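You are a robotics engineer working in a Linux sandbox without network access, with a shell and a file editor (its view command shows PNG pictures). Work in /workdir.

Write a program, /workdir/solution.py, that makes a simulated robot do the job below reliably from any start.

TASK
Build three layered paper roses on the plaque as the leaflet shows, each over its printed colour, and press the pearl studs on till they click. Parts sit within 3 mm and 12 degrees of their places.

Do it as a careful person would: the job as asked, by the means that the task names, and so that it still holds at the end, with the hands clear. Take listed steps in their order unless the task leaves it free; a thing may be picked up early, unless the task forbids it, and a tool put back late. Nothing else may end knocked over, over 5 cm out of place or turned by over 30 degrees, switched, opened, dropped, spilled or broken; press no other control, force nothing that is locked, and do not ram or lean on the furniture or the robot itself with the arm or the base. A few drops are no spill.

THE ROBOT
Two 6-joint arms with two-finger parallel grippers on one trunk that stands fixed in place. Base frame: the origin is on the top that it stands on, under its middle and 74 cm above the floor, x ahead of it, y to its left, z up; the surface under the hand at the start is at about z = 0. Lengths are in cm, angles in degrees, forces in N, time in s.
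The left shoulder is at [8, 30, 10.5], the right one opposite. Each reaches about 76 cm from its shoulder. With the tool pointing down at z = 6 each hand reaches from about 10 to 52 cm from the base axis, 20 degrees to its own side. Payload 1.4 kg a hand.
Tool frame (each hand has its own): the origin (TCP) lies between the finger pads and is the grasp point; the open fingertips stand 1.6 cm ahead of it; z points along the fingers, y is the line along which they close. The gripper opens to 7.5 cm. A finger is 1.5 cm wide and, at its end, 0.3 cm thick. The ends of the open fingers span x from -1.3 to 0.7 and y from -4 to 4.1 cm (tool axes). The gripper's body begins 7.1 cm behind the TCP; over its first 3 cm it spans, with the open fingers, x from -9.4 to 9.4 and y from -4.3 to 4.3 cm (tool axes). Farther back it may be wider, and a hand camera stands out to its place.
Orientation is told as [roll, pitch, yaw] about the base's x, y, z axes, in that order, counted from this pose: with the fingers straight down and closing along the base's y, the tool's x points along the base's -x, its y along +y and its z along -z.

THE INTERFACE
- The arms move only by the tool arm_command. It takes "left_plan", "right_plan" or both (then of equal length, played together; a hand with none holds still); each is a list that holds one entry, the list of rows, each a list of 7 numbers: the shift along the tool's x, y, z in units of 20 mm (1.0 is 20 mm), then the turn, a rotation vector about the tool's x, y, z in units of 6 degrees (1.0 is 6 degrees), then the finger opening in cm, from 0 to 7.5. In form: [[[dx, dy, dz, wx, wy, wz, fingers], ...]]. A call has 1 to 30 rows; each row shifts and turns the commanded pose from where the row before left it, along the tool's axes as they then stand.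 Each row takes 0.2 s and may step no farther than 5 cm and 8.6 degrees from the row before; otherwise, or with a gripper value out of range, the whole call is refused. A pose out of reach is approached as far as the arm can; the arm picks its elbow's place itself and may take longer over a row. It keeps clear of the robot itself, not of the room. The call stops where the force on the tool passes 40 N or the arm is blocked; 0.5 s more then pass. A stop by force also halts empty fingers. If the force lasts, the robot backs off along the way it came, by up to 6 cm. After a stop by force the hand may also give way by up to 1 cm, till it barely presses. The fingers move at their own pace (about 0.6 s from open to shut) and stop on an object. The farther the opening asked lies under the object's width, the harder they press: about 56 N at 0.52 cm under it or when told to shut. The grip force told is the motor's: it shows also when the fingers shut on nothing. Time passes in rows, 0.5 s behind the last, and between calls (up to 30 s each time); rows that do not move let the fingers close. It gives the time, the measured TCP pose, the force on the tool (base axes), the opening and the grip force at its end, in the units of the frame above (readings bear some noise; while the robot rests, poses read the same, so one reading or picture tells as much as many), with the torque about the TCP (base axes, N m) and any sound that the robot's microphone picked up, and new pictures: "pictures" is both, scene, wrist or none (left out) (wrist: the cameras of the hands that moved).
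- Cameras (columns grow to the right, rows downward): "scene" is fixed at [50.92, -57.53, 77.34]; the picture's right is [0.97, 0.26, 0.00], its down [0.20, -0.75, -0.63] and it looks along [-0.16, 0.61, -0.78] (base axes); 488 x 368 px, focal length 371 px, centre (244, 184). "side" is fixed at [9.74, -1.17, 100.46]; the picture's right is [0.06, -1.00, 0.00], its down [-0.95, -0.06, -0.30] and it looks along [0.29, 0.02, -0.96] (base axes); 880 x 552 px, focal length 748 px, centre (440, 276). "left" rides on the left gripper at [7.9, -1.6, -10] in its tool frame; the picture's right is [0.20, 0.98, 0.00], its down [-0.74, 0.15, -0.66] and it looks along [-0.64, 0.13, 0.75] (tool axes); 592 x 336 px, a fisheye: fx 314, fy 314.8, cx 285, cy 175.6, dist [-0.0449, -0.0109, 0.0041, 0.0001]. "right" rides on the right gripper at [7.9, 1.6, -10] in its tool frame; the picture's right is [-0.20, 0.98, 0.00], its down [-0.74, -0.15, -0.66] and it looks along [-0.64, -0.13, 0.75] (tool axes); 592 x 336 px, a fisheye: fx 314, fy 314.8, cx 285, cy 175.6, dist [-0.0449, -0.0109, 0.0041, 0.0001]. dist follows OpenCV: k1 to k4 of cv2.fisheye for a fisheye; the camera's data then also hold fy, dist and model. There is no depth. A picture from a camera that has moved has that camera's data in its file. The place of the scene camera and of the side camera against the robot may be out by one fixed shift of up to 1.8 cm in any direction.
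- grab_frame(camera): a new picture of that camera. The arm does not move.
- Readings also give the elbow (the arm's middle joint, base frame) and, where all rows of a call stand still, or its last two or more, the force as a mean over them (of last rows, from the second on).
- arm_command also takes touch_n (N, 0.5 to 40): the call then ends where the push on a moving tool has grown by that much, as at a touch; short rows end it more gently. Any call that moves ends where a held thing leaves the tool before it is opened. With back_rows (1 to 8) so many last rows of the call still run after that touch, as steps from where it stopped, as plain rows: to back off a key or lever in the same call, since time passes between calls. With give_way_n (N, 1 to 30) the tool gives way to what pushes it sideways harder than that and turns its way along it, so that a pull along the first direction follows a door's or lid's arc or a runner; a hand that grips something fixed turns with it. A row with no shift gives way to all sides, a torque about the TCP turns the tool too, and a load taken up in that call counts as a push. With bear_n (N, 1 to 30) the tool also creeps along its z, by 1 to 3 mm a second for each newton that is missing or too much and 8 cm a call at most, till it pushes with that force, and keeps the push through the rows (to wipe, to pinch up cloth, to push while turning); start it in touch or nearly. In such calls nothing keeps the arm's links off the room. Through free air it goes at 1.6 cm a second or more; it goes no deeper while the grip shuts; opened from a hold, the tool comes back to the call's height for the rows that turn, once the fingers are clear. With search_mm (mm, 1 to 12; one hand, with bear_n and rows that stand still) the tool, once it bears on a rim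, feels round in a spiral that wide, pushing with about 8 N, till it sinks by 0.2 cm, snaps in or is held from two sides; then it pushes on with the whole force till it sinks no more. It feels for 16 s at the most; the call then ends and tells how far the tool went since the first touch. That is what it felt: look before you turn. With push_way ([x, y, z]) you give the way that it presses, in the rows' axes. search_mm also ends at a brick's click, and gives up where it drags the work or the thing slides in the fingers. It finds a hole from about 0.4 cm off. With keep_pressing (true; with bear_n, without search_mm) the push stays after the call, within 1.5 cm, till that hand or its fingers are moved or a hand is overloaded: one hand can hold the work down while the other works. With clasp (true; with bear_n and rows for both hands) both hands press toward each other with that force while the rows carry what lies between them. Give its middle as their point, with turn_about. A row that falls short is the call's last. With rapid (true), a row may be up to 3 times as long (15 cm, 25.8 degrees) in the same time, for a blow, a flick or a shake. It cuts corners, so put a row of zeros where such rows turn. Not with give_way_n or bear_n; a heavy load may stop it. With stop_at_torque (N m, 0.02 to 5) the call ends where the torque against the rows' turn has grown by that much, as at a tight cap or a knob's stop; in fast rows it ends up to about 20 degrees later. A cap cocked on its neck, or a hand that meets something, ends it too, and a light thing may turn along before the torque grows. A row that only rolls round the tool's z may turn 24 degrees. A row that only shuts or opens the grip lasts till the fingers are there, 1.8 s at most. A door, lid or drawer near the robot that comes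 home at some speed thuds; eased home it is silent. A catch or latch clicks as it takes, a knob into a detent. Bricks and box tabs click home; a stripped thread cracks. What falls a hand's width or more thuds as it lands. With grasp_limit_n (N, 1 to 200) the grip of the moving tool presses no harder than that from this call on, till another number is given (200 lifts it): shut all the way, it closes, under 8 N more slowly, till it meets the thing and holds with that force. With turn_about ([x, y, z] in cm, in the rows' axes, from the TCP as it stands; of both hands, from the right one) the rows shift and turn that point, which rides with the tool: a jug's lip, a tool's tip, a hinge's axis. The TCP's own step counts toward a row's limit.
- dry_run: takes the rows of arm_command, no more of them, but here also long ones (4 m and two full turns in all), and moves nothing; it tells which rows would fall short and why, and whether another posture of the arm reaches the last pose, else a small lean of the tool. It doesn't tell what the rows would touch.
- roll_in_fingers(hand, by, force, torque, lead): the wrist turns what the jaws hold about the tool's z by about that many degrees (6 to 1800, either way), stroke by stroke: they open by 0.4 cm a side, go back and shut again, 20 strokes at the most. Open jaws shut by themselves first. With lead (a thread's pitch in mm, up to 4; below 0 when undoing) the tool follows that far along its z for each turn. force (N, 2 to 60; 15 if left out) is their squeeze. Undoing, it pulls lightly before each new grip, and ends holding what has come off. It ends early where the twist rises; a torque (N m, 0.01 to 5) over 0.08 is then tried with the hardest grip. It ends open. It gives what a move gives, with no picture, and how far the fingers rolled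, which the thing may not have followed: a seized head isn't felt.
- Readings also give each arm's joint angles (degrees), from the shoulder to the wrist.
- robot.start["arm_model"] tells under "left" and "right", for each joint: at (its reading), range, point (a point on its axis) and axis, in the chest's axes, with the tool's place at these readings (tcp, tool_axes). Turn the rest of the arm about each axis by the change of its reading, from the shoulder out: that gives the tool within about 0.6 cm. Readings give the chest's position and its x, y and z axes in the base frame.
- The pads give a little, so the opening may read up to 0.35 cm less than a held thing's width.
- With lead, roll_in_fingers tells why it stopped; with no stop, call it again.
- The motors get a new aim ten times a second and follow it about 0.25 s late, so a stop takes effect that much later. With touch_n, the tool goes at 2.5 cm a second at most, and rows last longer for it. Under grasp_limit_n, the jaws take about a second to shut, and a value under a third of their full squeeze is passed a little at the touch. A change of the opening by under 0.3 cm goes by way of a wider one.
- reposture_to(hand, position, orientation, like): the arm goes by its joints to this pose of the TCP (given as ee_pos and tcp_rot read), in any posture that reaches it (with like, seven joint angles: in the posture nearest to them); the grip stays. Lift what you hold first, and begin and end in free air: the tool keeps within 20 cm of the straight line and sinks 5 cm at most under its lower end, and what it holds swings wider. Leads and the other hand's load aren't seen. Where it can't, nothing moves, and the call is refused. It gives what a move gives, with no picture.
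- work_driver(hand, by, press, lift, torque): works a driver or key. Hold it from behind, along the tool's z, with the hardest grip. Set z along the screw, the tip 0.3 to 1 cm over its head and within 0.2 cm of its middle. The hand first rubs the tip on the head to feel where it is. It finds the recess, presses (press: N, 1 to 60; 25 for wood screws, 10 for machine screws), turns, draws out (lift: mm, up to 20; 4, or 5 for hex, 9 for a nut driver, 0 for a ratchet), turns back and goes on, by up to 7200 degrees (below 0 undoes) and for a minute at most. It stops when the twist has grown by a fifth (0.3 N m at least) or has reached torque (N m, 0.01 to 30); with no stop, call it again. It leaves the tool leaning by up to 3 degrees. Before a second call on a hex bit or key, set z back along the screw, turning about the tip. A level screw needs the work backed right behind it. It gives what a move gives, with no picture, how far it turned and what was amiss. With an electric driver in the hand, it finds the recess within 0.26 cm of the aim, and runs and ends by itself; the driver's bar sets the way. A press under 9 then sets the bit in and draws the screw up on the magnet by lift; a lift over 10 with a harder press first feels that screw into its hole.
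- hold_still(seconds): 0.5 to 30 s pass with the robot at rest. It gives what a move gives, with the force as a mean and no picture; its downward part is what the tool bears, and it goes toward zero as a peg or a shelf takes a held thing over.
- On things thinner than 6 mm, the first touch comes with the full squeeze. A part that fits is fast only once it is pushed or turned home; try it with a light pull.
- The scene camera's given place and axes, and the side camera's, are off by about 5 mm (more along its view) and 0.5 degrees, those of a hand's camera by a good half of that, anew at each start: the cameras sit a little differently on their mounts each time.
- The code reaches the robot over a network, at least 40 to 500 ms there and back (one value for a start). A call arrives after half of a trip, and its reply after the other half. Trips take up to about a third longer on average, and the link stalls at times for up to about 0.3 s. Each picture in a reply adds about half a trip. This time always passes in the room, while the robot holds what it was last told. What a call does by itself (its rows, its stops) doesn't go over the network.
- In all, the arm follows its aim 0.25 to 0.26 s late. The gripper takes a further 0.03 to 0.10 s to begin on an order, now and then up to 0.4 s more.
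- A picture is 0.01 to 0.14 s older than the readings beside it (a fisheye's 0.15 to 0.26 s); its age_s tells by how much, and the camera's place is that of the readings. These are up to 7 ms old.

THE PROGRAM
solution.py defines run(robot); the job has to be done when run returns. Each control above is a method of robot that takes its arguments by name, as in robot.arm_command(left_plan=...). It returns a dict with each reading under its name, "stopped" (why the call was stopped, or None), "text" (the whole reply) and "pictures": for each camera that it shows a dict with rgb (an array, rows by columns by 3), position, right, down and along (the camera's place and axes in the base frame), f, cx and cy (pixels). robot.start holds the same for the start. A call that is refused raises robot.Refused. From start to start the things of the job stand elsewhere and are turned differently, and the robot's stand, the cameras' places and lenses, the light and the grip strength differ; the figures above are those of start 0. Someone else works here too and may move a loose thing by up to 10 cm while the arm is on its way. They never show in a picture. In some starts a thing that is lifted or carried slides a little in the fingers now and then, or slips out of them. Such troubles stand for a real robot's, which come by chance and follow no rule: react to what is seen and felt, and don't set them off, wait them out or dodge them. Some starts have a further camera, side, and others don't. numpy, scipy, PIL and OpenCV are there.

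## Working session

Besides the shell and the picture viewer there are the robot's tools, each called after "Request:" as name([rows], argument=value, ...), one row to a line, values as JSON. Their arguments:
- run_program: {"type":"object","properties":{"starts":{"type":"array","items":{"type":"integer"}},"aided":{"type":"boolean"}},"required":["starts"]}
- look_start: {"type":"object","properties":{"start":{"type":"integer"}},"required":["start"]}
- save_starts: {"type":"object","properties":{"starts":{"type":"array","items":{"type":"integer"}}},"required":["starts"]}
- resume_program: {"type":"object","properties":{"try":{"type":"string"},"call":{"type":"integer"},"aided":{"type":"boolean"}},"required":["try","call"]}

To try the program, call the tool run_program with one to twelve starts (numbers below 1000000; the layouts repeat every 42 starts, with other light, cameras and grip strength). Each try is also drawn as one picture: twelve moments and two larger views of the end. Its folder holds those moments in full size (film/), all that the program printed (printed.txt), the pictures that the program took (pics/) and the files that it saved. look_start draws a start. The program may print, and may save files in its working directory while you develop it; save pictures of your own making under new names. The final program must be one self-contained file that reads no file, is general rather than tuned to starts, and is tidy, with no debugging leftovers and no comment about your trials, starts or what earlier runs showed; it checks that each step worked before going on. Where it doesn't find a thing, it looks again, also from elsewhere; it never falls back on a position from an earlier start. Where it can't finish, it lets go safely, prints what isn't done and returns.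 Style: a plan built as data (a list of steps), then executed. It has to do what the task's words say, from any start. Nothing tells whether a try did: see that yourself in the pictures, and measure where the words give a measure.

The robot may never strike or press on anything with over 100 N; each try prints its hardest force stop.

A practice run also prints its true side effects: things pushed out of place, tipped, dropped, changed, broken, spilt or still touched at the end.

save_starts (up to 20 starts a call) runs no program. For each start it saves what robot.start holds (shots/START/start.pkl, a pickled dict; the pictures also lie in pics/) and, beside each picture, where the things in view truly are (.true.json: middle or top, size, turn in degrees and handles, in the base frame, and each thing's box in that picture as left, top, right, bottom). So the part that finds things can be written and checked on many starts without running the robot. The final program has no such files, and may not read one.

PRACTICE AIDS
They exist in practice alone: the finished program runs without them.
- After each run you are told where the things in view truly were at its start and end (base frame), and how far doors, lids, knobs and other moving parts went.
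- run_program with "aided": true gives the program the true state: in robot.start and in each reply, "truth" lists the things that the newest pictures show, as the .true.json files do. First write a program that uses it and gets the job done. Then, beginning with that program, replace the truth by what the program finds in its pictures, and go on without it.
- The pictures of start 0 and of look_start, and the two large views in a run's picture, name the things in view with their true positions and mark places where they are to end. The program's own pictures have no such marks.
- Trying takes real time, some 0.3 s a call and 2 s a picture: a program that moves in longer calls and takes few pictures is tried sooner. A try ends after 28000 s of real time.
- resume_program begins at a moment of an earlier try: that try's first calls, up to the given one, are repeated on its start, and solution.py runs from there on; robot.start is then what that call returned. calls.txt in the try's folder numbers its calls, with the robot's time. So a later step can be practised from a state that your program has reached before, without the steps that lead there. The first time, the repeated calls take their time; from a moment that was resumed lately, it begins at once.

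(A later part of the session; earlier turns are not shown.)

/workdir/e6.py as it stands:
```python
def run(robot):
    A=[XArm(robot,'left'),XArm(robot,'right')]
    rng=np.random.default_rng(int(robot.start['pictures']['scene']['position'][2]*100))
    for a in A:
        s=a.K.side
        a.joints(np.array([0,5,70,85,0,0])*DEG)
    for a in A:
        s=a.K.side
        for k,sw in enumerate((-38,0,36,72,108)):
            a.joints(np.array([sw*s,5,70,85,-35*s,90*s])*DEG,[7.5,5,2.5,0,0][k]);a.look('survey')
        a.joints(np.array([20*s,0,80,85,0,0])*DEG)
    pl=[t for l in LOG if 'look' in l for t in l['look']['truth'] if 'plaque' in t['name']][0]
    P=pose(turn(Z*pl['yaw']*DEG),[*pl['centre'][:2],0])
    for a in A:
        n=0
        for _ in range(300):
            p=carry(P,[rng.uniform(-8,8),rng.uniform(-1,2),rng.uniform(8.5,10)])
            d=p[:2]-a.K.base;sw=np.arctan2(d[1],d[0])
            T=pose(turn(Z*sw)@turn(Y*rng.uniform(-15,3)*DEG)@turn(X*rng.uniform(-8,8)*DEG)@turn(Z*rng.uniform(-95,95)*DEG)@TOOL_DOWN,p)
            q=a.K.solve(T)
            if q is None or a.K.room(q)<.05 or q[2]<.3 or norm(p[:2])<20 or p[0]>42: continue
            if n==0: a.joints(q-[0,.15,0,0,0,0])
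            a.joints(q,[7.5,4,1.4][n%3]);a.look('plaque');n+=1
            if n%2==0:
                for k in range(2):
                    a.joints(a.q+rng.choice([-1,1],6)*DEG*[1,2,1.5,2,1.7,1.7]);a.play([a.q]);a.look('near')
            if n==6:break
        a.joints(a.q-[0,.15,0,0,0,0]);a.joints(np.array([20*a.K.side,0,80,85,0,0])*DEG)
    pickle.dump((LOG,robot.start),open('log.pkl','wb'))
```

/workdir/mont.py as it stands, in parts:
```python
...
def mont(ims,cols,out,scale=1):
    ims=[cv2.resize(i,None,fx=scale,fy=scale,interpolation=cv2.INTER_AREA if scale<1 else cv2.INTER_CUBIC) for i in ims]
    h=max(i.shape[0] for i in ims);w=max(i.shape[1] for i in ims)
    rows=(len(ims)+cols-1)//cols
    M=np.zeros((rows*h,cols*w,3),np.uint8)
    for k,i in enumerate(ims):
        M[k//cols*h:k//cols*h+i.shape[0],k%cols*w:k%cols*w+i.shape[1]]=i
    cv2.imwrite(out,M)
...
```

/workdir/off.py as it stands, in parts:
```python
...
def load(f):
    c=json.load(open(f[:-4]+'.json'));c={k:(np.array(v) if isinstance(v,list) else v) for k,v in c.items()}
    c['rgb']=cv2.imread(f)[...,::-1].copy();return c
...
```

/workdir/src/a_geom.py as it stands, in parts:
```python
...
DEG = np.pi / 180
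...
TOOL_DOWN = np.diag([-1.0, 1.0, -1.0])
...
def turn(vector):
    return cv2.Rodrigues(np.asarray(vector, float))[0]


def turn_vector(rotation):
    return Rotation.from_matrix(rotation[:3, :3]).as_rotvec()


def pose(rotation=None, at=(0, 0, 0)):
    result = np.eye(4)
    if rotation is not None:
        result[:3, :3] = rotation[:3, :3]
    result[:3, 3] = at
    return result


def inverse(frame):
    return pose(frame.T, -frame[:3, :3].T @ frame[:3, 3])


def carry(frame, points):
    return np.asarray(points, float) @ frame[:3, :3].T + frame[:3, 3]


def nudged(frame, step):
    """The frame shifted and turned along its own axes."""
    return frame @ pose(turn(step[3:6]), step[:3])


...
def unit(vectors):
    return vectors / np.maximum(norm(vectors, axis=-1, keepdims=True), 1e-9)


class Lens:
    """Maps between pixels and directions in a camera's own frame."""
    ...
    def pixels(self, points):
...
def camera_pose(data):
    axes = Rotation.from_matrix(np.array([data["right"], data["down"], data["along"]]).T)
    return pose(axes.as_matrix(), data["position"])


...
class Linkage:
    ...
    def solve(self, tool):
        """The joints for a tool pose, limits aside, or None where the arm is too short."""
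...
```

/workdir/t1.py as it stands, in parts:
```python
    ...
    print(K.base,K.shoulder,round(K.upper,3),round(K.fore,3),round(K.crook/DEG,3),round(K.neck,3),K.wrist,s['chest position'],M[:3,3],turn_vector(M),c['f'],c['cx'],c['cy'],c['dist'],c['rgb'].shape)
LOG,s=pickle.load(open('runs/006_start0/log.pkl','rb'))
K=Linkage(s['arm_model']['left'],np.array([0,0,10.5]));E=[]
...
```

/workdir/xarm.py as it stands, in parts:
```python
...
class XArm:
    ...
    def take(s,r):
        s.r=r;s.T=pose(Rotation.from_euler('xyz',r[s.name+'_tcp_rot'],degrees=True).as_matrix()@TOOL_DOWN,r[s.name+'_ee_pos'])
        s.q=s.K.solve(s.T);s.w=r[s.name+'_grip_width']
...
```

Request:
run_program(starts=[0,2,6,12], aided=true)

```text
start 0: the program ran to its end; ended at 144 s after 90 calls; force stops 0; side effects: none; picture: runs/009_start0/film.png
truly, at the start (base frame, cm): rose plaque middle [37.6, 10.8, 2.0], turned -14.0 degrees; paper leaf pair middle [28.2, 27.6, 0.8], turned 4.0 degrees; large pink petal layer middle [37.7, 39.2, 1.2], turned -80.0 degrees; medium pink petal layer middle [49.9, -27.3, 1.2], turned -95.0 degrees; small pink petal layer middle [43.6, -2.5, 0.6], turned 124.0 degrees; paper leaf pair middle [37.5, 28.3, 0.8], turned 4.0 degrees; large yellow petal layer middle [46.0, 35.0, 1.2], turned 167.0 degrees; medium yellow petal layer middle [40.7, -22.7, 1.2], turned -125.0 degrees; small yellow petal layer middle [50.2, -4.2, 0.6], turned 95.0 degrees; paper leaf pair middle [46.9, 28.9, 0.8], turned 4.0 degrees; large purple petal layer middle [20.2, 35.1, 1.0], turned 148.0 degrees; medium purple petal layer middle [14.8, -0.6, 0.8], turned -128.0 degrees; small purple petal layer middle [57.9, -23.3, 0.6], turned 126.0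 degrees; pearl stud middle [17.2, 11.0, 0.7], turned 103.0 degrees; pearl stud middle [40.4, -33.4, 0.7], turned 51.0 degrees; pearl stud middle [44.3, -34.3, 0.7], turned 125.0 degrees
truly, at the end (base frame, cm): rose plaque middle [37.6, 10.8, 2.0], turned -14.0 degrees; paper leaf pair middle [28.2, 27.6, 0.8], turned 4.0 degrees; large pink petal layer middle [37.7, 39.2, 1.2], turned -80.0 degrees; medium pink petal layer middle [49.9, -27.3, 1.2], turned -95.0 degrees; small pink petal layer middle [43.6, -2.5, 0.6], turned 124.0 degrees; paper leaf pair middle [37.5, 28.3, 0.8], turned 4.0 degrees; large yellow petal layer middle [46.0, 35.0, 1.2], turned 167.0 degrees; medium yellow petal layer middle [40.7, -22.7, 1.2], turned -125.0 degrees; small yellow petal layer middle [50.2, -4.2, 0.6], turned 95.0 degrees; paper leaf pair middle [46.9, 28.9, 0.8], turned 4.0 degrees; large purple petal layer middle [20.2, 35.1, 1.0], turned 148.0 degrees; medium purple petal layer middle [14.8, -0.6, 0.8], turned -128.0 degrees; small purple petal layer middle [57.9, -23.3, 0.6], turned 126.0 degrees; pearl stud middle [17.2, 11.0, 0.7], turned 103.0 degrees; pearl stud middle [40.4, -33.4, 0.7], turned 51.0 degrees; pearl stud middle [44.3, -34.3, 0.7], turned 125.0 degrees

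start 2: the program ran to its end; ended at 130 s after 90 calls; force stops 0; side effects: none; picture: runs/009_start2/film.png
truly, at the start (base frame, cm): rose plaque middle [36.7, -6.2, 2.0], turned -91.0 degrees; paper leaf pair middle [49.0, 12.9, 0.5], turned 80.0 degrees; large pink petal layer middle [36.7, 30.8, 1.2], turned 85.0 degrees; medium pink petal layer middle [56.7, -44.3, 0.8], turned 178.0 degrees; small pink petal layer middle [50.2, -23.2, 1.0], turned -80.0 degrees; paper leaf pair middle [25.6, 17.1, 0.8], turned 172.0 degrees; large yellow petal layer middle [44.7, 31.7, 1.2], turned -1.0 degrees; medium yellow petal layer middle [20.3, -10.8, 0.8], turned -175.0 degrees; small yellow petal layer middle [50.8, -4.5, 0.6], turned -139.0 degrees; paper leaf pair middle [17.6, -1.7, 0.4], turned 140.0 degrees; large purple petal layer middle [28.3, 31.1, 1.2], turned -109.0 degrees; medium purple petal layer middle [32.8, -28.2, 1.2], turned 12.0 degrees; small purple petal layer middle [38.6, -44.6, 0.6], turned -89.0 degrees; pearl stud middle [41.0, -29.5, 1.1], turned -148.0 degrees; pearl stud middle [25.3, 1.4, 0.7], turned 139.0 degrees; pearl stud middle [50.5, -28.5, 1.1], turned -32.0 degrees
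truly, at the end (base frame, cm): rose plaque middle [36.7, -6.2, 2.0], turned -91.0 degrees; paper leaf pair middle [49.0, 12.9, 0.5], turned 80.0 degrees; large pink petal layer middle [36.7, 30.8, 1.2], turned 85.0 degrees; medium pink petal layer middle [56.7, -44.3, 0.8], turned 178.0 degrees; small pink petal layer middle [50.2, -23.2, 1.0], turned -80.0 degrees; paper leaf pair middle [25.6, 17.1, 0.8], turned 172.0 degrees; large yellow petal layer middle [44.7, 31.7, 1.2], turned -1.0 degrees; medium yellow petal layer middle [20.3, -10.8, 0.8], turned -175.0 degrees; small yellow petal layer middle [50.8, -4.5, 0.6], turned -139.0 degrees; paper leaf pair middle [17.6, -1.7, 0.4], turned 140.0 degrees; large purple petal layer middle [28.3, 31.1, 1.2], turned -109.0 degrees; medium purple petal layer middle [32.8, -28.2, 1.2], turned 12.0 degrees; small purple petal layer middle [38.6, -44.6, 0.6], turned -89.0 degrees; pearl stud middle [41.0, -29.5, 1.1], turned -148.0 degrees; pearl stud middle [25.3, 1.4, 0.7], turned 139.0 degrees; pearl stud middle [50.5, -28.5, 1.1], turned -32.0 degrees

start 6: the program ran to its end; ended at 117 s after 90 calls; force stops 0; side effects: none; picture: runs/009_start6/film.png
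truly, at the start (base frame, cm): rose plaque middle [34.8, 4.9, 2.0], turned -90.0 degrees; paper leaf pair middle [46.9, 24.4, 0.8], turned 177.0 degrees; large pink petal layer middle [32.8, 37.4, 1.2], turned -32.0 degrees; medium pink petal layer middle [49.7, -34.8, 0.8], turned 163.0 degrees; small pink petal layer middle [11.9, -14.5, 0.6], turned -146.0 degrees; paper leaf pair middle [17.5, 31.9, 0.4], turned -64.0 degrees; large yellow petal layer middle [48.9, 31.9, 1.2], turned 68.0 degrees; medium yellow petal layer middle [33.2, -20.5, 1.2], turned -102.0 degrees; small yellow petal layer middle [8.8, -0.7, 0.6], turned -30.0 degrees; paper leaf pair middle [21.8, 4.2, 0.4], turned 114.0 degrees; large purple petal layer middle [18.9, 16.2, 0.8], turned -111.0 degrees; medium purple petal layer middle [39.9, -19.6, 1.2], turned -15.0 degrees; small purple petal layer middle [48.8, 0.9, 0.6], turned -68.0 degrees; pearl stud middle [38.5, -32.7, 0.7], turned 96.0 degrees; pearl stud middle [51.0, -7.5, 0.7], turned -77.0 degrees; pearl stud middle [43.9, -3.3, 0.7], turned -100.0 degrees
truly, at the end (base frame, cm): rose plaque middle [34.8, 4.9, 2.0], turned -90.0 degrees; paper leaf pair middle [46.9, 24.4, 0.8], turned 177.0 degrees; large pink petal layer middle [32.8, 37.4, 1.2], turned -32.0 degrees; medium pink petal layer middle [49.7, -34.8, 0.8], turned 163.0 degrees; small pink petal layer middle [11.9, -14.5, 0.6], turned -146.0 degrees; paper leaf pair middle [17.5, 31.9, 0.4], turned -64.0 degrees; large yellow petal layer middle [48.9, 31.9, 1.2], turned 68.0 degrees; medium yellow petal layer middle [33.2, -20.5, 1.2], turned -102.0 degrees; small yellow petal layer middle [8.8, -0.7, 0.6], turned -30.0 degrees; paper leaf pair middle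 [21.8, 4.2, 0.4], turned 114.0 degrees; large purple petal layer middle [18.9, 16.2, 0.8], turned -111.0 degrees; medium purple petal layer middle [39.9, -19.6, 1.2], turned -15.0 degrees; small purple petal layer middle [48.8, 0.9, 0.6], turned -68.0 degrees; pearl stud middle [38.5, -32.7, 0.7], turned 96.0 degrees; pearl stud middle [51.0, -7.5, 0.7], turned -77.0 degrees; pearl stud middle [43.9, -3.3, 0.7], turned -100.0 degrees

start 12: the program ran to its end; ended at 122 s after 90 calls; force stops 0; side effects: none; picture: runs/009_start12/film.png
truly, at the start (base frame, cm): rose plaque middle [25.7, 15.5, 2.0], turned -92.0 degrees; paper leaf pair middle [51.1, 24.8, 0.4], turned -97.0 degrees; large pink petal layer middle [27.7, 43.2, 1.2], turned 46.0 degrees; medium pink petal layer middle [57.0, -13.8, 0.8], turned 40.0 degrees; small pink petal layer middle [15.3, -1.7, 0.6], turned 127.0 degrees; paper leaf pair middle [45.0, 35.1, 0.8], turned -20.0 degrees; large yellow petal layer middle [47.2, 44.6, 1.2], turned -70.0 degrees; medium yellow petal layer middle [6.4, -9.3, 0.8], turned 174.0 degrees; small yellow petal layer middle [43.6, 15.9, 0.6], turned 0.0 degrees; paper leaf pair middle [58.7, 52.0, 0.4], turned 110.0 degrees; large purple petal layer middle [32.8, 52.4, 1.0], turned -168.0 degrees; medium purple petal layer middle [28.4, -15.3, 1.2], turned -138.0 degrees; small purple petal layer middle [48.8, 4.4, 0.6], turned -9.0 degrees; pearl stud middle [24.0, -26.8, 0.7], turned 130.0 degrees; pearl stud middle [39.5, 5.6, 0.7], turned -62.0 degrees; pearl stud middle [37.9, 27.4, 0.7], turned 50.0 degrees
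truly, at the end (base frame, cm): rose plaque middle [25.7, 15.5, 2.0], turned -92.0 degrees; paper leaf pair middle [51.1, 24.8, 0.4], turned -97.0 degrees; large pink petal layer middle [27.7, 43.2, 1.2], turned 46.0 degrees; medium pink petal layer middle [57.0, -13.8, 0.8], turned 40.0 degrees; small pink petal layer middle [15.3, -1.7, 0.6], turned 127.0 degrees; paper leaf pair middle [45.0, 35.1, 0.8], turned -20.0 degrees; large yellow petal layer middle [47.2, 44.6, 1.2], turned -70.0 degrees; medium yellow petal layer middle [6.4, -9.3, 0.8], turned 174.0 degrees; small yellow petal layer middle [43.6, 15.9, 0.6], turned 0.0 degrees; paper leaf pair middle [58.7, 52.0, 0.4], turned 110.0 degrees; large purple petal layer middle [32.8, 52.4, 1.0], turned -168.0 degrees; medium purple petal layer middle [28.4, -15.3, 1.2], turned -138.0 degrees; small purple petal layer middle [48.8, 4.4, 0.6], turned -9.0 degrees; pearl stud middle [24.0, -26.8, 0.7], turned 130.0 degrees; pearl stud middle [39.5, 5.6, 0.7], turned -62.0 degrees; grey petal tray middle [37.8, 41.0, 0.6], turned -90.0 degrees
```

```bash
cd /workdir; ls runs; d=$(ls -d runs/* | tail -1); python3 -c "
from mont import *
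import glob
F=sorted(glob.glob('$d/pics/*.png'));F=[f for f in F if '/000_' not in f]
mont([cv2.imread(f) for f in F[:12]],3,'tmp/a.png',1)
"
```

```text
003_start1
004_start0
005_start0
006_start0
007_start0
008_start0
009_start0
009_start12
009_start2
009_start6
```

View /workdir/tmp/a.png

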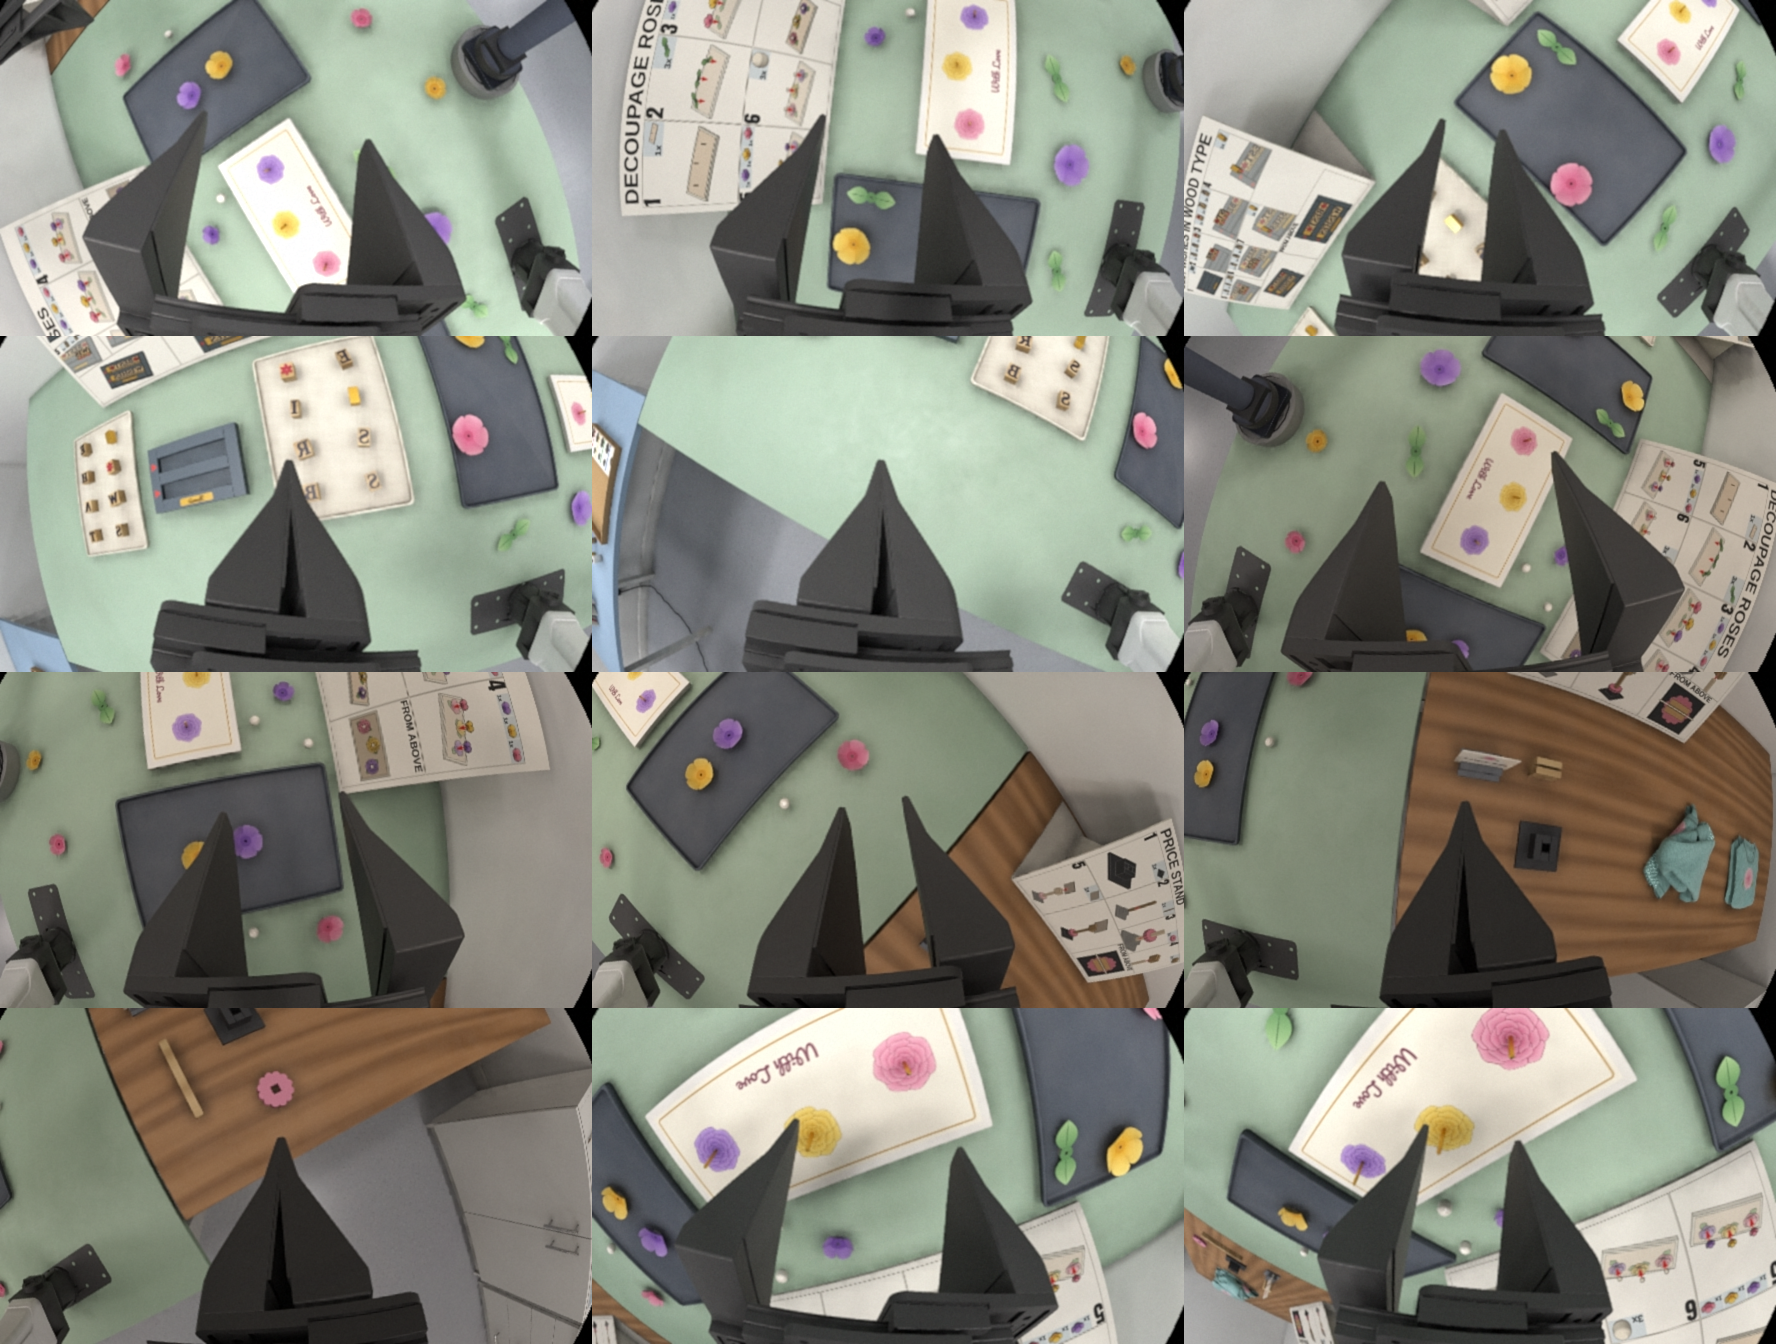

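```bash
cd /workdir && cat > dev.py <<'E'
import glob,pickle,json,sys,os,time
for f in sorted(glob.glob('src/*.py')): exec(compile(open(f).read(),f,'exec'))
from mont import mont,scatter
np.set_printoptions(precision=3,suppress=True,linewidth=200)
def looks(d):
    LOG,s=pickle.load(open(d+'/log.pkl','rb'))
    L=[l for l in LOG if 'look' in l]
    for l in L: l['pic']=l['look']['pictures'][l['arm']]
    return L,s
def readpose(r,n): return pose(Rotation.from_euler('xyz',r[n+'_tcp_rot'],degrees=True).as_matrix()@TOOL_DOWN,r[n+'_ee_pos'])
def crop(rgb,x0,y0,x1,y1,s,gamma=1,grid=0,pts=()):
    im=(255*(rgb[y0:y1,x0:x1,::-1]/255.)**gamma).astype(np.uint8)
    im=cv2.resize(im,None,fx=s,fy=s,interpolation=cv2.INTER_CUBIC)
    if grid:
        for x in range(-(-x0//grid)*grid,x1,grid):
            for y in range(-(-y0//grid)*grid,y1,grid):
                cv2.drawMarker(im,(int((x-x0+.5)*s),int((y-y0+.5)*s)),(0,0,255),0,5)
                cv2.putText(im,str(y),(0,int((y-y0+.5)*s)),0,.35,(255,0,0))
            cv2.putText(im,str(x),(int((x-x0+.5)*s)-10,10),0,.35,(255,0,0))
    for P,col in pts:
        for p in np.reshape(P,(-1,2)):
            if np.isfinite(p).all() and abs(p).max()<3000: cv2.circle(im,(int(((p[0]-x0+.5)*s-.5)*16),int(((p[1]-y0+.5)*s-.5)*16)),16 if s>1.5 else 8,col,-1,cv2.LINE_AA,4)
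    return im
E
cat > t2.py <<'E'
exec(open('dev.py').read())
L,s=looks('runs/009_start0')
print([l['w'] for l in L[:5]])
a=crop(L[10]['pic']['rgb'],60,105,480,336,4,.5,20)
b=np.hstack([crop(L[4]['pic']['rgb'],200,105,410,336,4,.5,20),crop(L[2]['pic']['rgb'],240,115,345,230,8,.5,10)[list(range(920))+[919]*4]])
cv2.imwrite('tmp/a.png',np.vstack([a,b]))
E
python3 t2.py
```

```text
[7.49, 4.99, 2.5, 0.0, 0.0]
```

View /workdir/tmp/a.png

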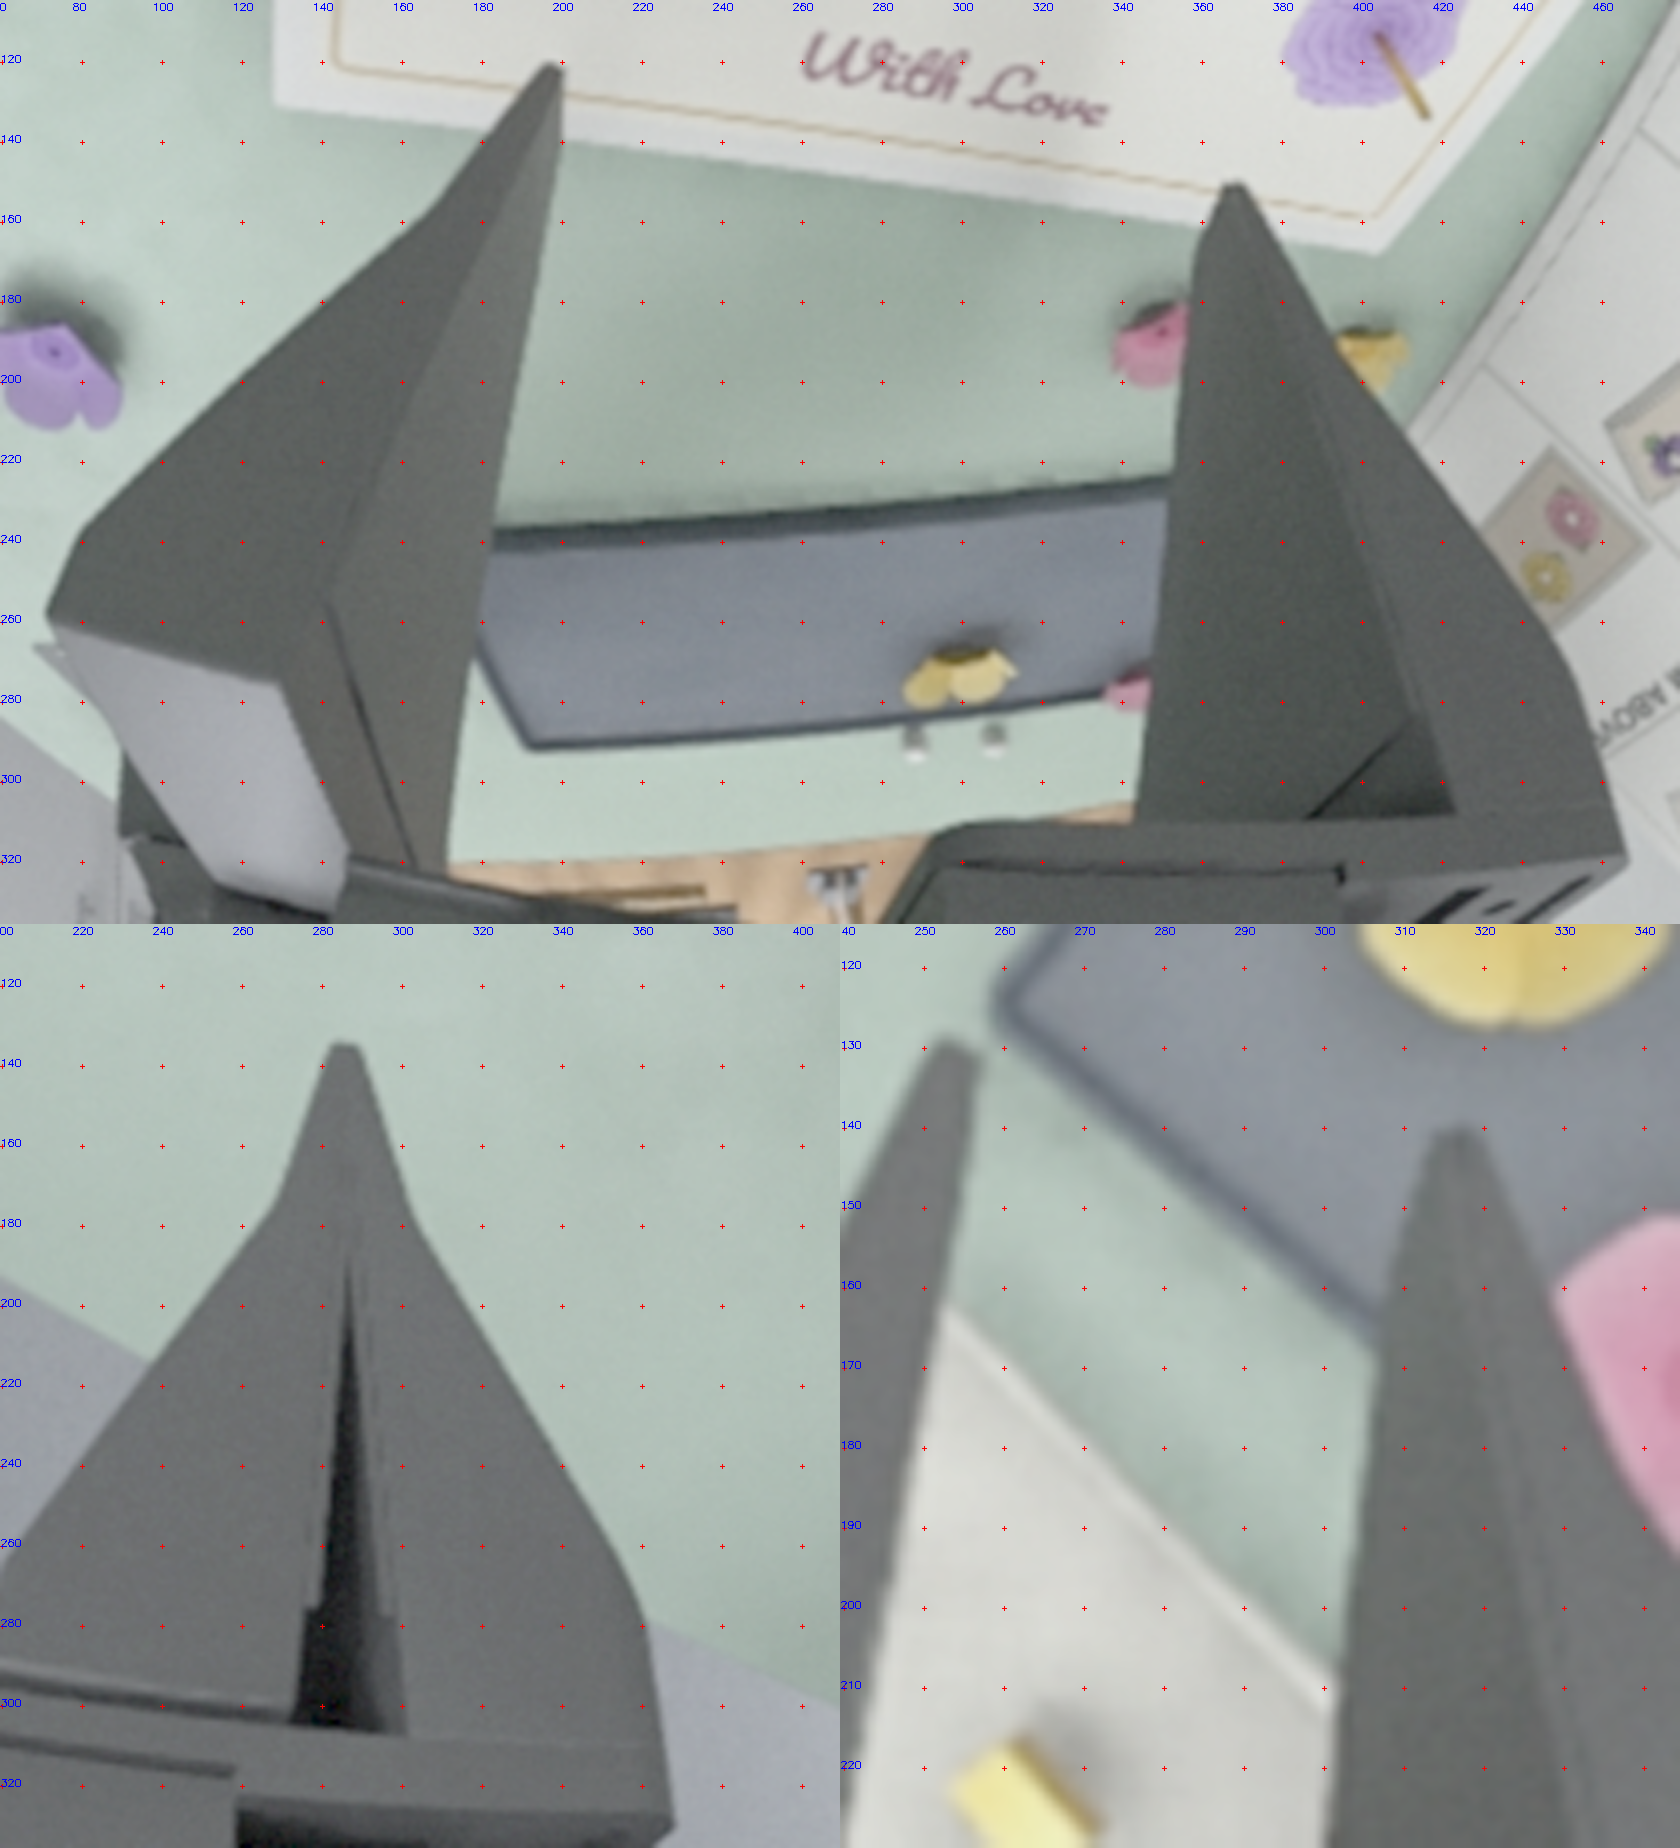

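```bash
cd /workdir && cat > t3.py <<'E'
exec(open('dev.py').read())
L,s=looks('runs/009_start0')
lens=Lens(L[0]['pic']);M0=inverse(L[0]['T'])@camera_pose(L[0]['pic'])
def tri(obs,fixy=False):
    f=lambda v:np.concatenate([lens.pixels(carry(inverse(M0),[v[0],sg*(w/2+v[1]),v[2]]))-uv for w,sg,uv in obs]+[[v[1]*100*fixy]])
    r=least_squares(f,[0,0,0.]);print(r.x,r.fun);return r.x
V=np.array([tri([(7.49,-1,(71,258)),(0,1,(367,328))]),
tri([(7.49,-1,(80,237)),(7.49,1,(451,270)),(0,-1,(200,262)),(0,1,(359,274))]),
tri([(7.49,-1,(168,156)),(7.49,1,(393,195)),(0,-1,(268,176)),(0,1,(303,179))]),
tri([(7.49,-1,(195.5,120.5)),(7.49,1,(370.5,150.5)),(0,-1,(282,134.5)),(0,1,(289,135))]),
tri([(7.49,-1,(200,122)),(7.49,1,(365.5,151))],1),
tri([(7.49,-1,(199.5,139)),(7.49,1,(359,165))],1),
tri([(7.49,-1,(173,300)),(7.49,1,(343,312))],1)])
segs=[(1,2,12),(2,3,8),(3,4,1),(5,6,12)]
def model(V,w,M):
    P=[];N=[]
    for sg in (-1,1):
        W=V*[1,sg,1]+[0,sg*w/2,0]
        for a,b,n in segs:
            if (a==5 and w<3.5): continue
            t=np.linspace(.12,.85,n)[:,None] if n>1 else np.array([[.5]])
            p=lens.pixels(carry(inverse(M),W[a]+t*(W[b]-W[a])));q=lens.pixels(carry(inverse(M),W[a]+(t+.01)*(W[b]-W[a])))
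            d=unit(q-p);P.append(p);N.append(np.c_[d[:,1],-d[:,0]]*-sg)
    return np.concatenate(P),np.concatenate(N)
def find(g,P,N,reach):
    s=np.arange(-reach,reach+.01,.25)
    pr=ndimage.map_coordinates(g,(P[:,None]+N[:,None]*s[:,None])[...,::-1].transpose(2,0,1),order=1,mode='nearest')
    gr=ndimage.gaussian_filter1d(pr,3,axis=1,order=1)*4
    ins=np.roll(pr,8,1);ins[:,:8]=pr[:,:1]
    sc=gr*(ins<90);k=sc.argmax(1);i=np.arange(len(P));k=np.clip(k,1,len(s)-2)
    a,b,c=gr[i,k-1],gr[i,k],gr[i,k+1];ok=(b>6)&(b>=a)&(b>=c)
    return P+N*(s[k]+.25*np.clip(.5*(a-c)/(a-2*b+c-1e-9),-1,1))[:,None],ok
G=[]
for d in sorted(glob.glob('runs/009*')):
    L,s=looks(d)
    for n in ('left','right'):
        K=[l for l in L if l['arm']==n and l['tag']!='near']
        G.append(dict(name=d+n,M=inverse(K[0]['T'])@camera_pose(K[0]['pic']),ims=[(l['pic']['rgb'].mean(2),l['w']) for l in K],x=np.zeros(6)))
for i in range(40):
    if i in (0,2,6,12):continue
    s=pickle.load(open(f'shots/{i}/start.pkl','rb'))
    for n in ('left','right'):
        G.append(dict(name=str(i)+n,M=inverse(readpose(s,n))@camera_pose(s['pictures'][n]),ims=[(s['pictures'][n]['rgb'].mean(2),7.49)],x=np.zeros(6)))
mk=lambda g,x:pose(turn(x[3:])@g['M'][:3,:3],g['M'][:3,3]+x[:3])
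def res(g,V,x):
    out=[]
    for (im,w),(T,ok) in zip(g['ims'],g['obs']):
        P,N=model(V,w,mk(g,x));out.append(((P-T)*N).sum(1)[ok])
    return np.concatenate(out)
sig=np.r_[[.3]*3,[.4*DEG]*3]/.5
V0=V.copy()
for it,reach in enumerate([35,25,15,8,5,3,3,3,2,2,2]):
    H=np.eye(V.size)*.3;b=-(V-V0).ravel()*.3
    for g in G:
        g['obs']=[find(im,*model(V,w,mk(g,g['x'])),reach) for im,w in g['ims']]
        fs=max(.3,reach/8)
        for _ in range(4):
            r=res(g,V,g['x']);J=np.array([(res(g,V,g['x']+1e-5*e)-r)/1e-5 for e in np.eye(6)]).T;w=1/(1+(r/fs)**2)
            A=J.T@(J*w[:,None])+np.diag(1/sig**2);g['x']=g['x']-np.linalg.solve(A,J.T@(w*r)+g['x']/sig**2)
        if it>3:
            r=res(g,V,g['x']);JV=np.array([(res(g,V+1e-5*e.reshape(V.shape),g['x'])-r)/1e-5 for e in np.eye(V.size)]).T
            B=JV.T@(J*w[:,None]);H+=JV.T@(JV*w[:,None])-B@np.linalg.solve(A,B.T);b-=JV.T@(w*r)-B@np.linalg.solve(A,J.T@(w*r)+g['x']/sig**2);g['dx']=-np.linalg.solve(A,B.T)
        g['r']=r
    if it>3:
        dv=np.linalg.solve(H,b);V=V+dv.reshape(V.shape)
        for g in G:g['x']+=g['dx']@dv
print(V)
for g in G[:10]: print(g['name'],g['M'][:3,3],g['x'][:3],g['x'][3:]/DEG,len(g['r']),np.median(abs(g['r'])))
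Xs=np.array([g['x'] for g in G]);print(Xs.mean(0),Xs.std(0)/[1,1,1,DEG,DEG,DEG],abs(Xs).max(0))
for k in (0,1):
    A=np.array([g['M'][:3,3] for g in G[k::2]]);print(A.mean(0),A.std(0),(A+Xs[k::2,:3]).mean(0),(A+Xs[k::2,:3]).std(0),np.std([turn_vector(g['M']) for g in G[k::2]],0)/DEG)
E
time python3 t3.py
```

```text
[ 6.324 -1.041 -9.402] [ -3.873  11.245  -0.083 -11.727  -0.   ]
[-0.343  2.716 -4.937] [12.221 -1.915  1.321  7.452  0.311 -3.638  9.539  2.466  0.   ]
[-0.067  0.81  -0.929] [ 5.915  3.312  0.185 -1.249  0.533 -1.77   6.31   1.632  0.   ]
[0.019 0.3   1.869] [ 5.991  0.826 -0.185  0.139  0.431 -0.281  6.314  1.468  0.   ]
[0.215 0.009 1.474] [6.156 1.182 2.5   0.28  0.898]
[-0.704  0.008  1.509] [5.676 0.652 2.18  0.658 0.788]
[-4.956  0.011 -4.306] [ 8.207 -1.78   3.028  3.183  1.118]
[[ 6.324 -1.041 -9.402]
 [ 0.637  2.375 -5.111]
 [ 0.627  0.754 -1.203]
 [ 0.613  0.189  2.007]
 [ 0.373 -0.013  1.32 ]
 [-0.636 -0.055  1.351]
 [-5.474  0.261 -3.943]]
runs/009_start0left [  7.778  -1.799 -10.052] [0.251 0.227 0.197] [-0.004 -0.075  0.113] 497 0.11708250237503634
runs/009_start0right [  7.907   1.655 -10.059] [-0.185  0.03   0.438] [-0.08  -0.314 -0.592] 505 0.1492936819956772
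runs/009_start12left [  7.804  -1.53  -10.059] [-0.621  0.057  0.615] [0.128 0.553 0.024] 502 0.0857263343532378
runs/009_start12right [  7.89    1.625 -10.027] [-0.01  -0.05   0.248] [ 0.07   0.052 -0.222] 514 0.07320735822678043
runs/009_start2left [  7.798  -1.733 -10.027] [0.138 0.214 0.064] [-0.07  -0.168  0.298] 509 0.10785711299482542
runs/009_start2right [  7.878   1.651 -10.015] [ 0.425  0.222 -0.34 ] [ 0.053  0.032 -0.407] 520 0.09167123822742132
runs/009_start6left [ 8.031 -1.622 -9.92 ] [-0.122 -0.078 -0.701] [-0.19   0.052  0.299] 493 0.0904958559217445
runs/009_start6right [  7.875   1.634 -10.032] [-0.124 -0.061  0.149] [-0.268 -0.24  -0.492] 532 0.1299102045500602
1left [  7.961  -1.696 -10.018] [-0.27   0.121  0.311] [ 0.191  0.114 -0.421] 64 0.08028179053813665
1right [  7.855   1.622 -10.052] [ 0.014 -0.1   -0.288] [ 0.151 -0.025  0.006] 66 0.08155869681560521
[-0.003 -0.016  0.    -0.001 -0.    -0.001] [0.251 0.184 0.313 0.186 0.171 0.151] [0.723 0.418 1.084 0.008 0.01  0.01 ]
[ 7.871 -1.627 -9.997] [0.1   0.089 0.045] [  7.869  -1.646 -10.024] [0.257 0.164 0.347] [0.066 0.058 0.066]
[  7.869   1.628 -10.029] [0.02  0.019 0.015] [  7.865   1.615 -10.002] [0.218 0.173 0.241] [0.071 0.06  0.066]
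real	1m26.604s
user	1m16.703s
sys	0m0.582s
```

```bash
cd /workdir && cat > src/b_view.py <<'E'


# ---------------------------------------------------------------- pictures and edges

# One finger's outline in the tool frame, with y counted from its pad.
FINGER_EDGES = [((0.637, 2.375, -5.11), (0.627, 0.754, -1.2), 12),
                ((0.627, 0.754, -1.2), (0.614, 0.245, 1.69), 8),
                ((0.54, 0.14, 1.59), (0.54, 0.04, 1.59), 2),
                ((-0.636, -0.055, 1.351), (-5.474, 0.261, -3.943), 12)]
FINGER_SOLIDS = [[(0.6, 0, 1.62), (0.6, 0.27, 1.62), (-0.5, 0, 1.6), (-0.5, 0.27, 1.6),
                  (0.63, 0, -1.2), (0.63, 0.76, -1.2), (-3, 0.05, -1.2), (-3, 0.76, -1.2)],
                 [(0.63, 0, -1.2), (0.63, 0.76, -1.2), (-3, 0.05, -1.2), (0.64, 2.45, -5.1),
                  (0.7, 2.7, -6.5), (0.7, 0.2, -7.5), (0.7, 2.7, -8.5), (-8.4, 0.35, -7.2)]]
FINGERTIP = 1.6
STEP = 0.25


class View:
    """A picture with its lens, its place (frame) and the pixels that the hand leaves free."""

    def __init__(self, data):
        self.rgb = np.asarray(data["rgb"], np.float32)
        self.lens = Lens(data)
        self.frame = camera_pose(data)
        self.free = cv2.erode((self.rgb.max(2) > 4).astype(np.uint8), np.ones((7, 7)),
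                              borderType=cv2.BORDER_CONSTANT, borderValue=0)

    def hide(self, points, margin=2):
        """Takes the outline of these points (camera frame) out of the free pixels."""
        hull = cv2.convexHull(np.round(self.lens.pixels(points)).astype(np.int32))
        cv2.fillConvexPoly(self.free, hull, 0)
        cv2.polylines(self.free, [hull], True, 0, 2 * margin + 1)

    def hide_fingers(self, mount, opening):
        for side in (-1, 1):
            for solid in FINGER_SOLIDS:
                self.hide(carry(inverse(mount), (solid + Y * opening / 2) * [1, side, 1]))
        rail = [(x, y, z) for x, z in ((0.7, -6.3), (0.7, -9), (-6, -9)) for y in np.linspace(-6.5, 6.5, 9)]
        self.hide(carry(inverse(mount), rail))

    def sample(self, pixels, image=None):
        image = self.rgb if image is None else image
        grid = np.asarray(pixels, np.float32)
        if not grid.size:
            return np.zeros(grid.shape[:-1] + image.shape[2:], image.dtype)
        found = cv2.remap(image, grid.reshape(len(grid), -1, 2), None, cv2.INTER_LINEAR)
        return found.reshape(grid.shape[:-1] + image.shape[2:])

    def shows(self, pixels):
        return self.sample(np.round(pixels), self.free) > 0

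    def pixels(self, points):
        return self.lens.pixels(carry(inverse(self.frame), points))

    def on_level(self, pixels, height):
        rays = self.lens.rays(pixels) @ self.frame[:3, :3].T
        return self.frame[:3, 3] + rays * (height - self.frame[2, 3]) / np.minimum(rays[..., 2:], -1e-3)

    def search(self, pixels, normals, reach, strength):
        """Looks along each normal for the peak of strength(colours); gives its offset and if it is one."""
        steps = np.arange(-reach - 4, reach + 4 + STEP / 2, STEP)
        grid = pixels[:, None] + normals[:, None] * steps[:, None]
        score = strength(self.sample(grid))
        peak = (score >= np.roll(score, 1, 1)) & (score >= np.roll(score, -1, 1)) & (score > 1)
        peak &= (np.roll(score, 1, 1) > 0) & (np.roll(score, -1, 1) > 0) & (abs(steps) <= reach) & self.shows(grid)
        best = np.clip((peak * score / (1 + (steps / reach) ** 2)).argmax(1), 1, len(steps) - 2)
        rows = np.arange(len(pixels))
        before, at, after = (score[rows, best + k] for k in (-1, 0, 1))
        fine = 0.5 * (before - after) / np.minimum(before - 2 * at + after, -1e-9)
        return steps[best] + STEP * np.clip(fine, -1, 1), peak[rows, best]


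def slope(colours, blur=0.75):
    return ndimage.gaussian_filter1d(colours, blur / STEP, axis=1, order=1) / STEP


def beside(colours, pixels):
    """The colours so many pixels farther along the normal."""
    return np.roll(colours, -round(pixels / STEP), axis=1)


def robust_fit(misfit, start, scale, prior, rounds=4):
    """Gauss-Newton with outlier weights on misfit(x), none on prior(x); gives x and its information."""
    x = np.array(start, float)
    for _ in range(rounds):
        soft, firm = misfit(x), prior(x)
        both = np.r_[soft, firm]
        jacobian = np.array([(np.r_[misfit(x + d), prior(x + d)] - both) / 1e-5 for d in np.eye(len(x)) * 1e-5]).T
        weight = np.r_[1 / (scale ** 2 + soft ** 2), np.ones(len(firm))]
        information = jacobian.T @ (jacobian * weight[:, None])
        x -= np.linalg.solve(information, jacobian.T @ (weight * both))
    return x, information


def edge_normals(lens, points, tangents):
    pixels = lens.pixels(points)
    along = unit(lens.pixels(points + 0.01 * tangents) - pixels)
    return pixels, np.c_[along[:, 1], -along[:, 0]]


def find_mount(given, shots):
    """The hand camera's true pose in the tool frame, from the fingers' outline in (view, opening) pairs."""
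    def dark_to_light(colours):
        grey = colours.mean(2)
        return slope(grey) / 6 * (beside(grey, -2) < 95)

    def outline(opening):
        points, tangents = [], []
        for side in (-1, 1):
            for start, end, count in FINGER_EDGES[:4 if opening > 3.5 else 3]:
                start, end = (np.array([start, end]) + Y * opening / 2) * [1, side, 1]
                points += list(start + np.linspace(0.12, 0.88, count)[:, None] * (end - start))
                tangents += [side * (start - end)] * count
        return np.array(points), np.array(tangents)

    def refine(step, reaches):
        for reach in reaches:
            back, matches = inverse(nudged(given, step)), []
            for view, opening in shots:
                points, tangents = outline(opening)
                pixels, normals = edge_normals(lens, carry(back, points), tangents @ back[:3, :3].T)
                shift, found = view.search(pixels, normals, reach, dark_to_light)
                matches.append(np.c_[points, pixels + normals * shift[:, None], normals][found])
            matches = np.concatenate(matches)

            def misfit(x):
                pixels = lens.pixels(carry(inverse(nudged(given, x)), matches[:, :3]))
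                return ((pixels - matches[:, 3:5]) * matches[:, 5:]).sum(1)

            step, _ = robust_fit(misfit, step, max(0.5, reach / 5), lambda x: x / np.repeat([0.3, 0.4 * DEG], 3))
        return (abs(misfit(step)) < 0.6).sum(), step

    lens = shots[0][0].lens
    guesses = [np.zeros(6)] + [np.r_[axis * sign * 0.6, 0, 0, 0] for axis in (X, Y, Z) for sign in (-1, 1)]
    fits = [refine(guess, (24, 12, 6, 3, 2)) for guess in guesses]
    return nudged(given, max(fits, key=lambda fit: fit[0])[1])
E
cat > t4.py <<'E'
exec(open('dev.py').read())
im=cv2.imread('tmp/plaque.png').astype(np.float32)
sat=(im.max(2)-im.min(2))/im.max(2).clip(1)
for c in [(-7.85,-.35),(0,1.82),(7.85,-.38)]:
    a=np.arange(36)*10*DEG;r=np.arange(1.5,2.6,.01)
    P=np.array(c)+np.stack([np.cos(a),np.sin(a)],1)[:,None]*r[:,None]
    pr=ndimage.map_coordinates(sat,[(7-P[...,1])*50,(P[...,0]+13)*50],order=1)
    R=r[ndimage.gaussian_filter1d(pr,4,axis=1,order=1).argmin(1)];print(R,2*(R*np.cos(a)).mean(),2*(R*np.sin(a)).mean())
b=im[...,0]
print((np.argmin(b[150:280,60:110].mean(0))+60)/50-13,(np.argmin(b[150:500,1190:1240].mean(0))+1190)/50-13,7-(np.argmin(b[60:110,200:1100].mean(1))+60)/50,7-(np.argmin(b[600:640,900:1080].mean(1))+600)/50)
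E
python3 t4.py
```

```text
[2.09 2.04 1.91 1.88 2.05 2.08 2.02 1.97 1.91 2.   2.12 2.07 1.99 1.94 2.02 2.13 2.06 2.05 2.01 2.04 2.08 2.13 2.04 1.9  2.06 2.11 2.03 2.01 1.98 1.99 2.03 2.09 2.07 1.91 1.94 1.99] -0.02894120249603808 -0.007798873449434801
[2.1  2.06 1.94 1.89 2.07 2.11 2.04 2.   1.96 2.04 2.13 2.1  2.02 1.97 2.08 2.16 2.08 2.03 2.01 2.04 2.09 2.16 2.06 1.9  2.05 2.11 2.08 2.05 1.99 2.   2.01 2.1  2.08 1.91 1.97 2.01] -0.028078767552190274 0.002848654542912101
[2.1  2.02 1.89 1.88 2.04 2.05 1.99 1.95 1.89 1.98 2.1  2.05 1.98 1.95 2.01 2.13 2.08 2.04 2.03 2.06 2.1  2.17 2.11 1.95 2.09 2.15 2.11 2.07 2.02 2.02 2.03 2.11 2.08 1.92 1.97 2.01] -0.04007139950005821 -0.040523114976415
-11.379999999999999 11.36 5.34 -5.34
```

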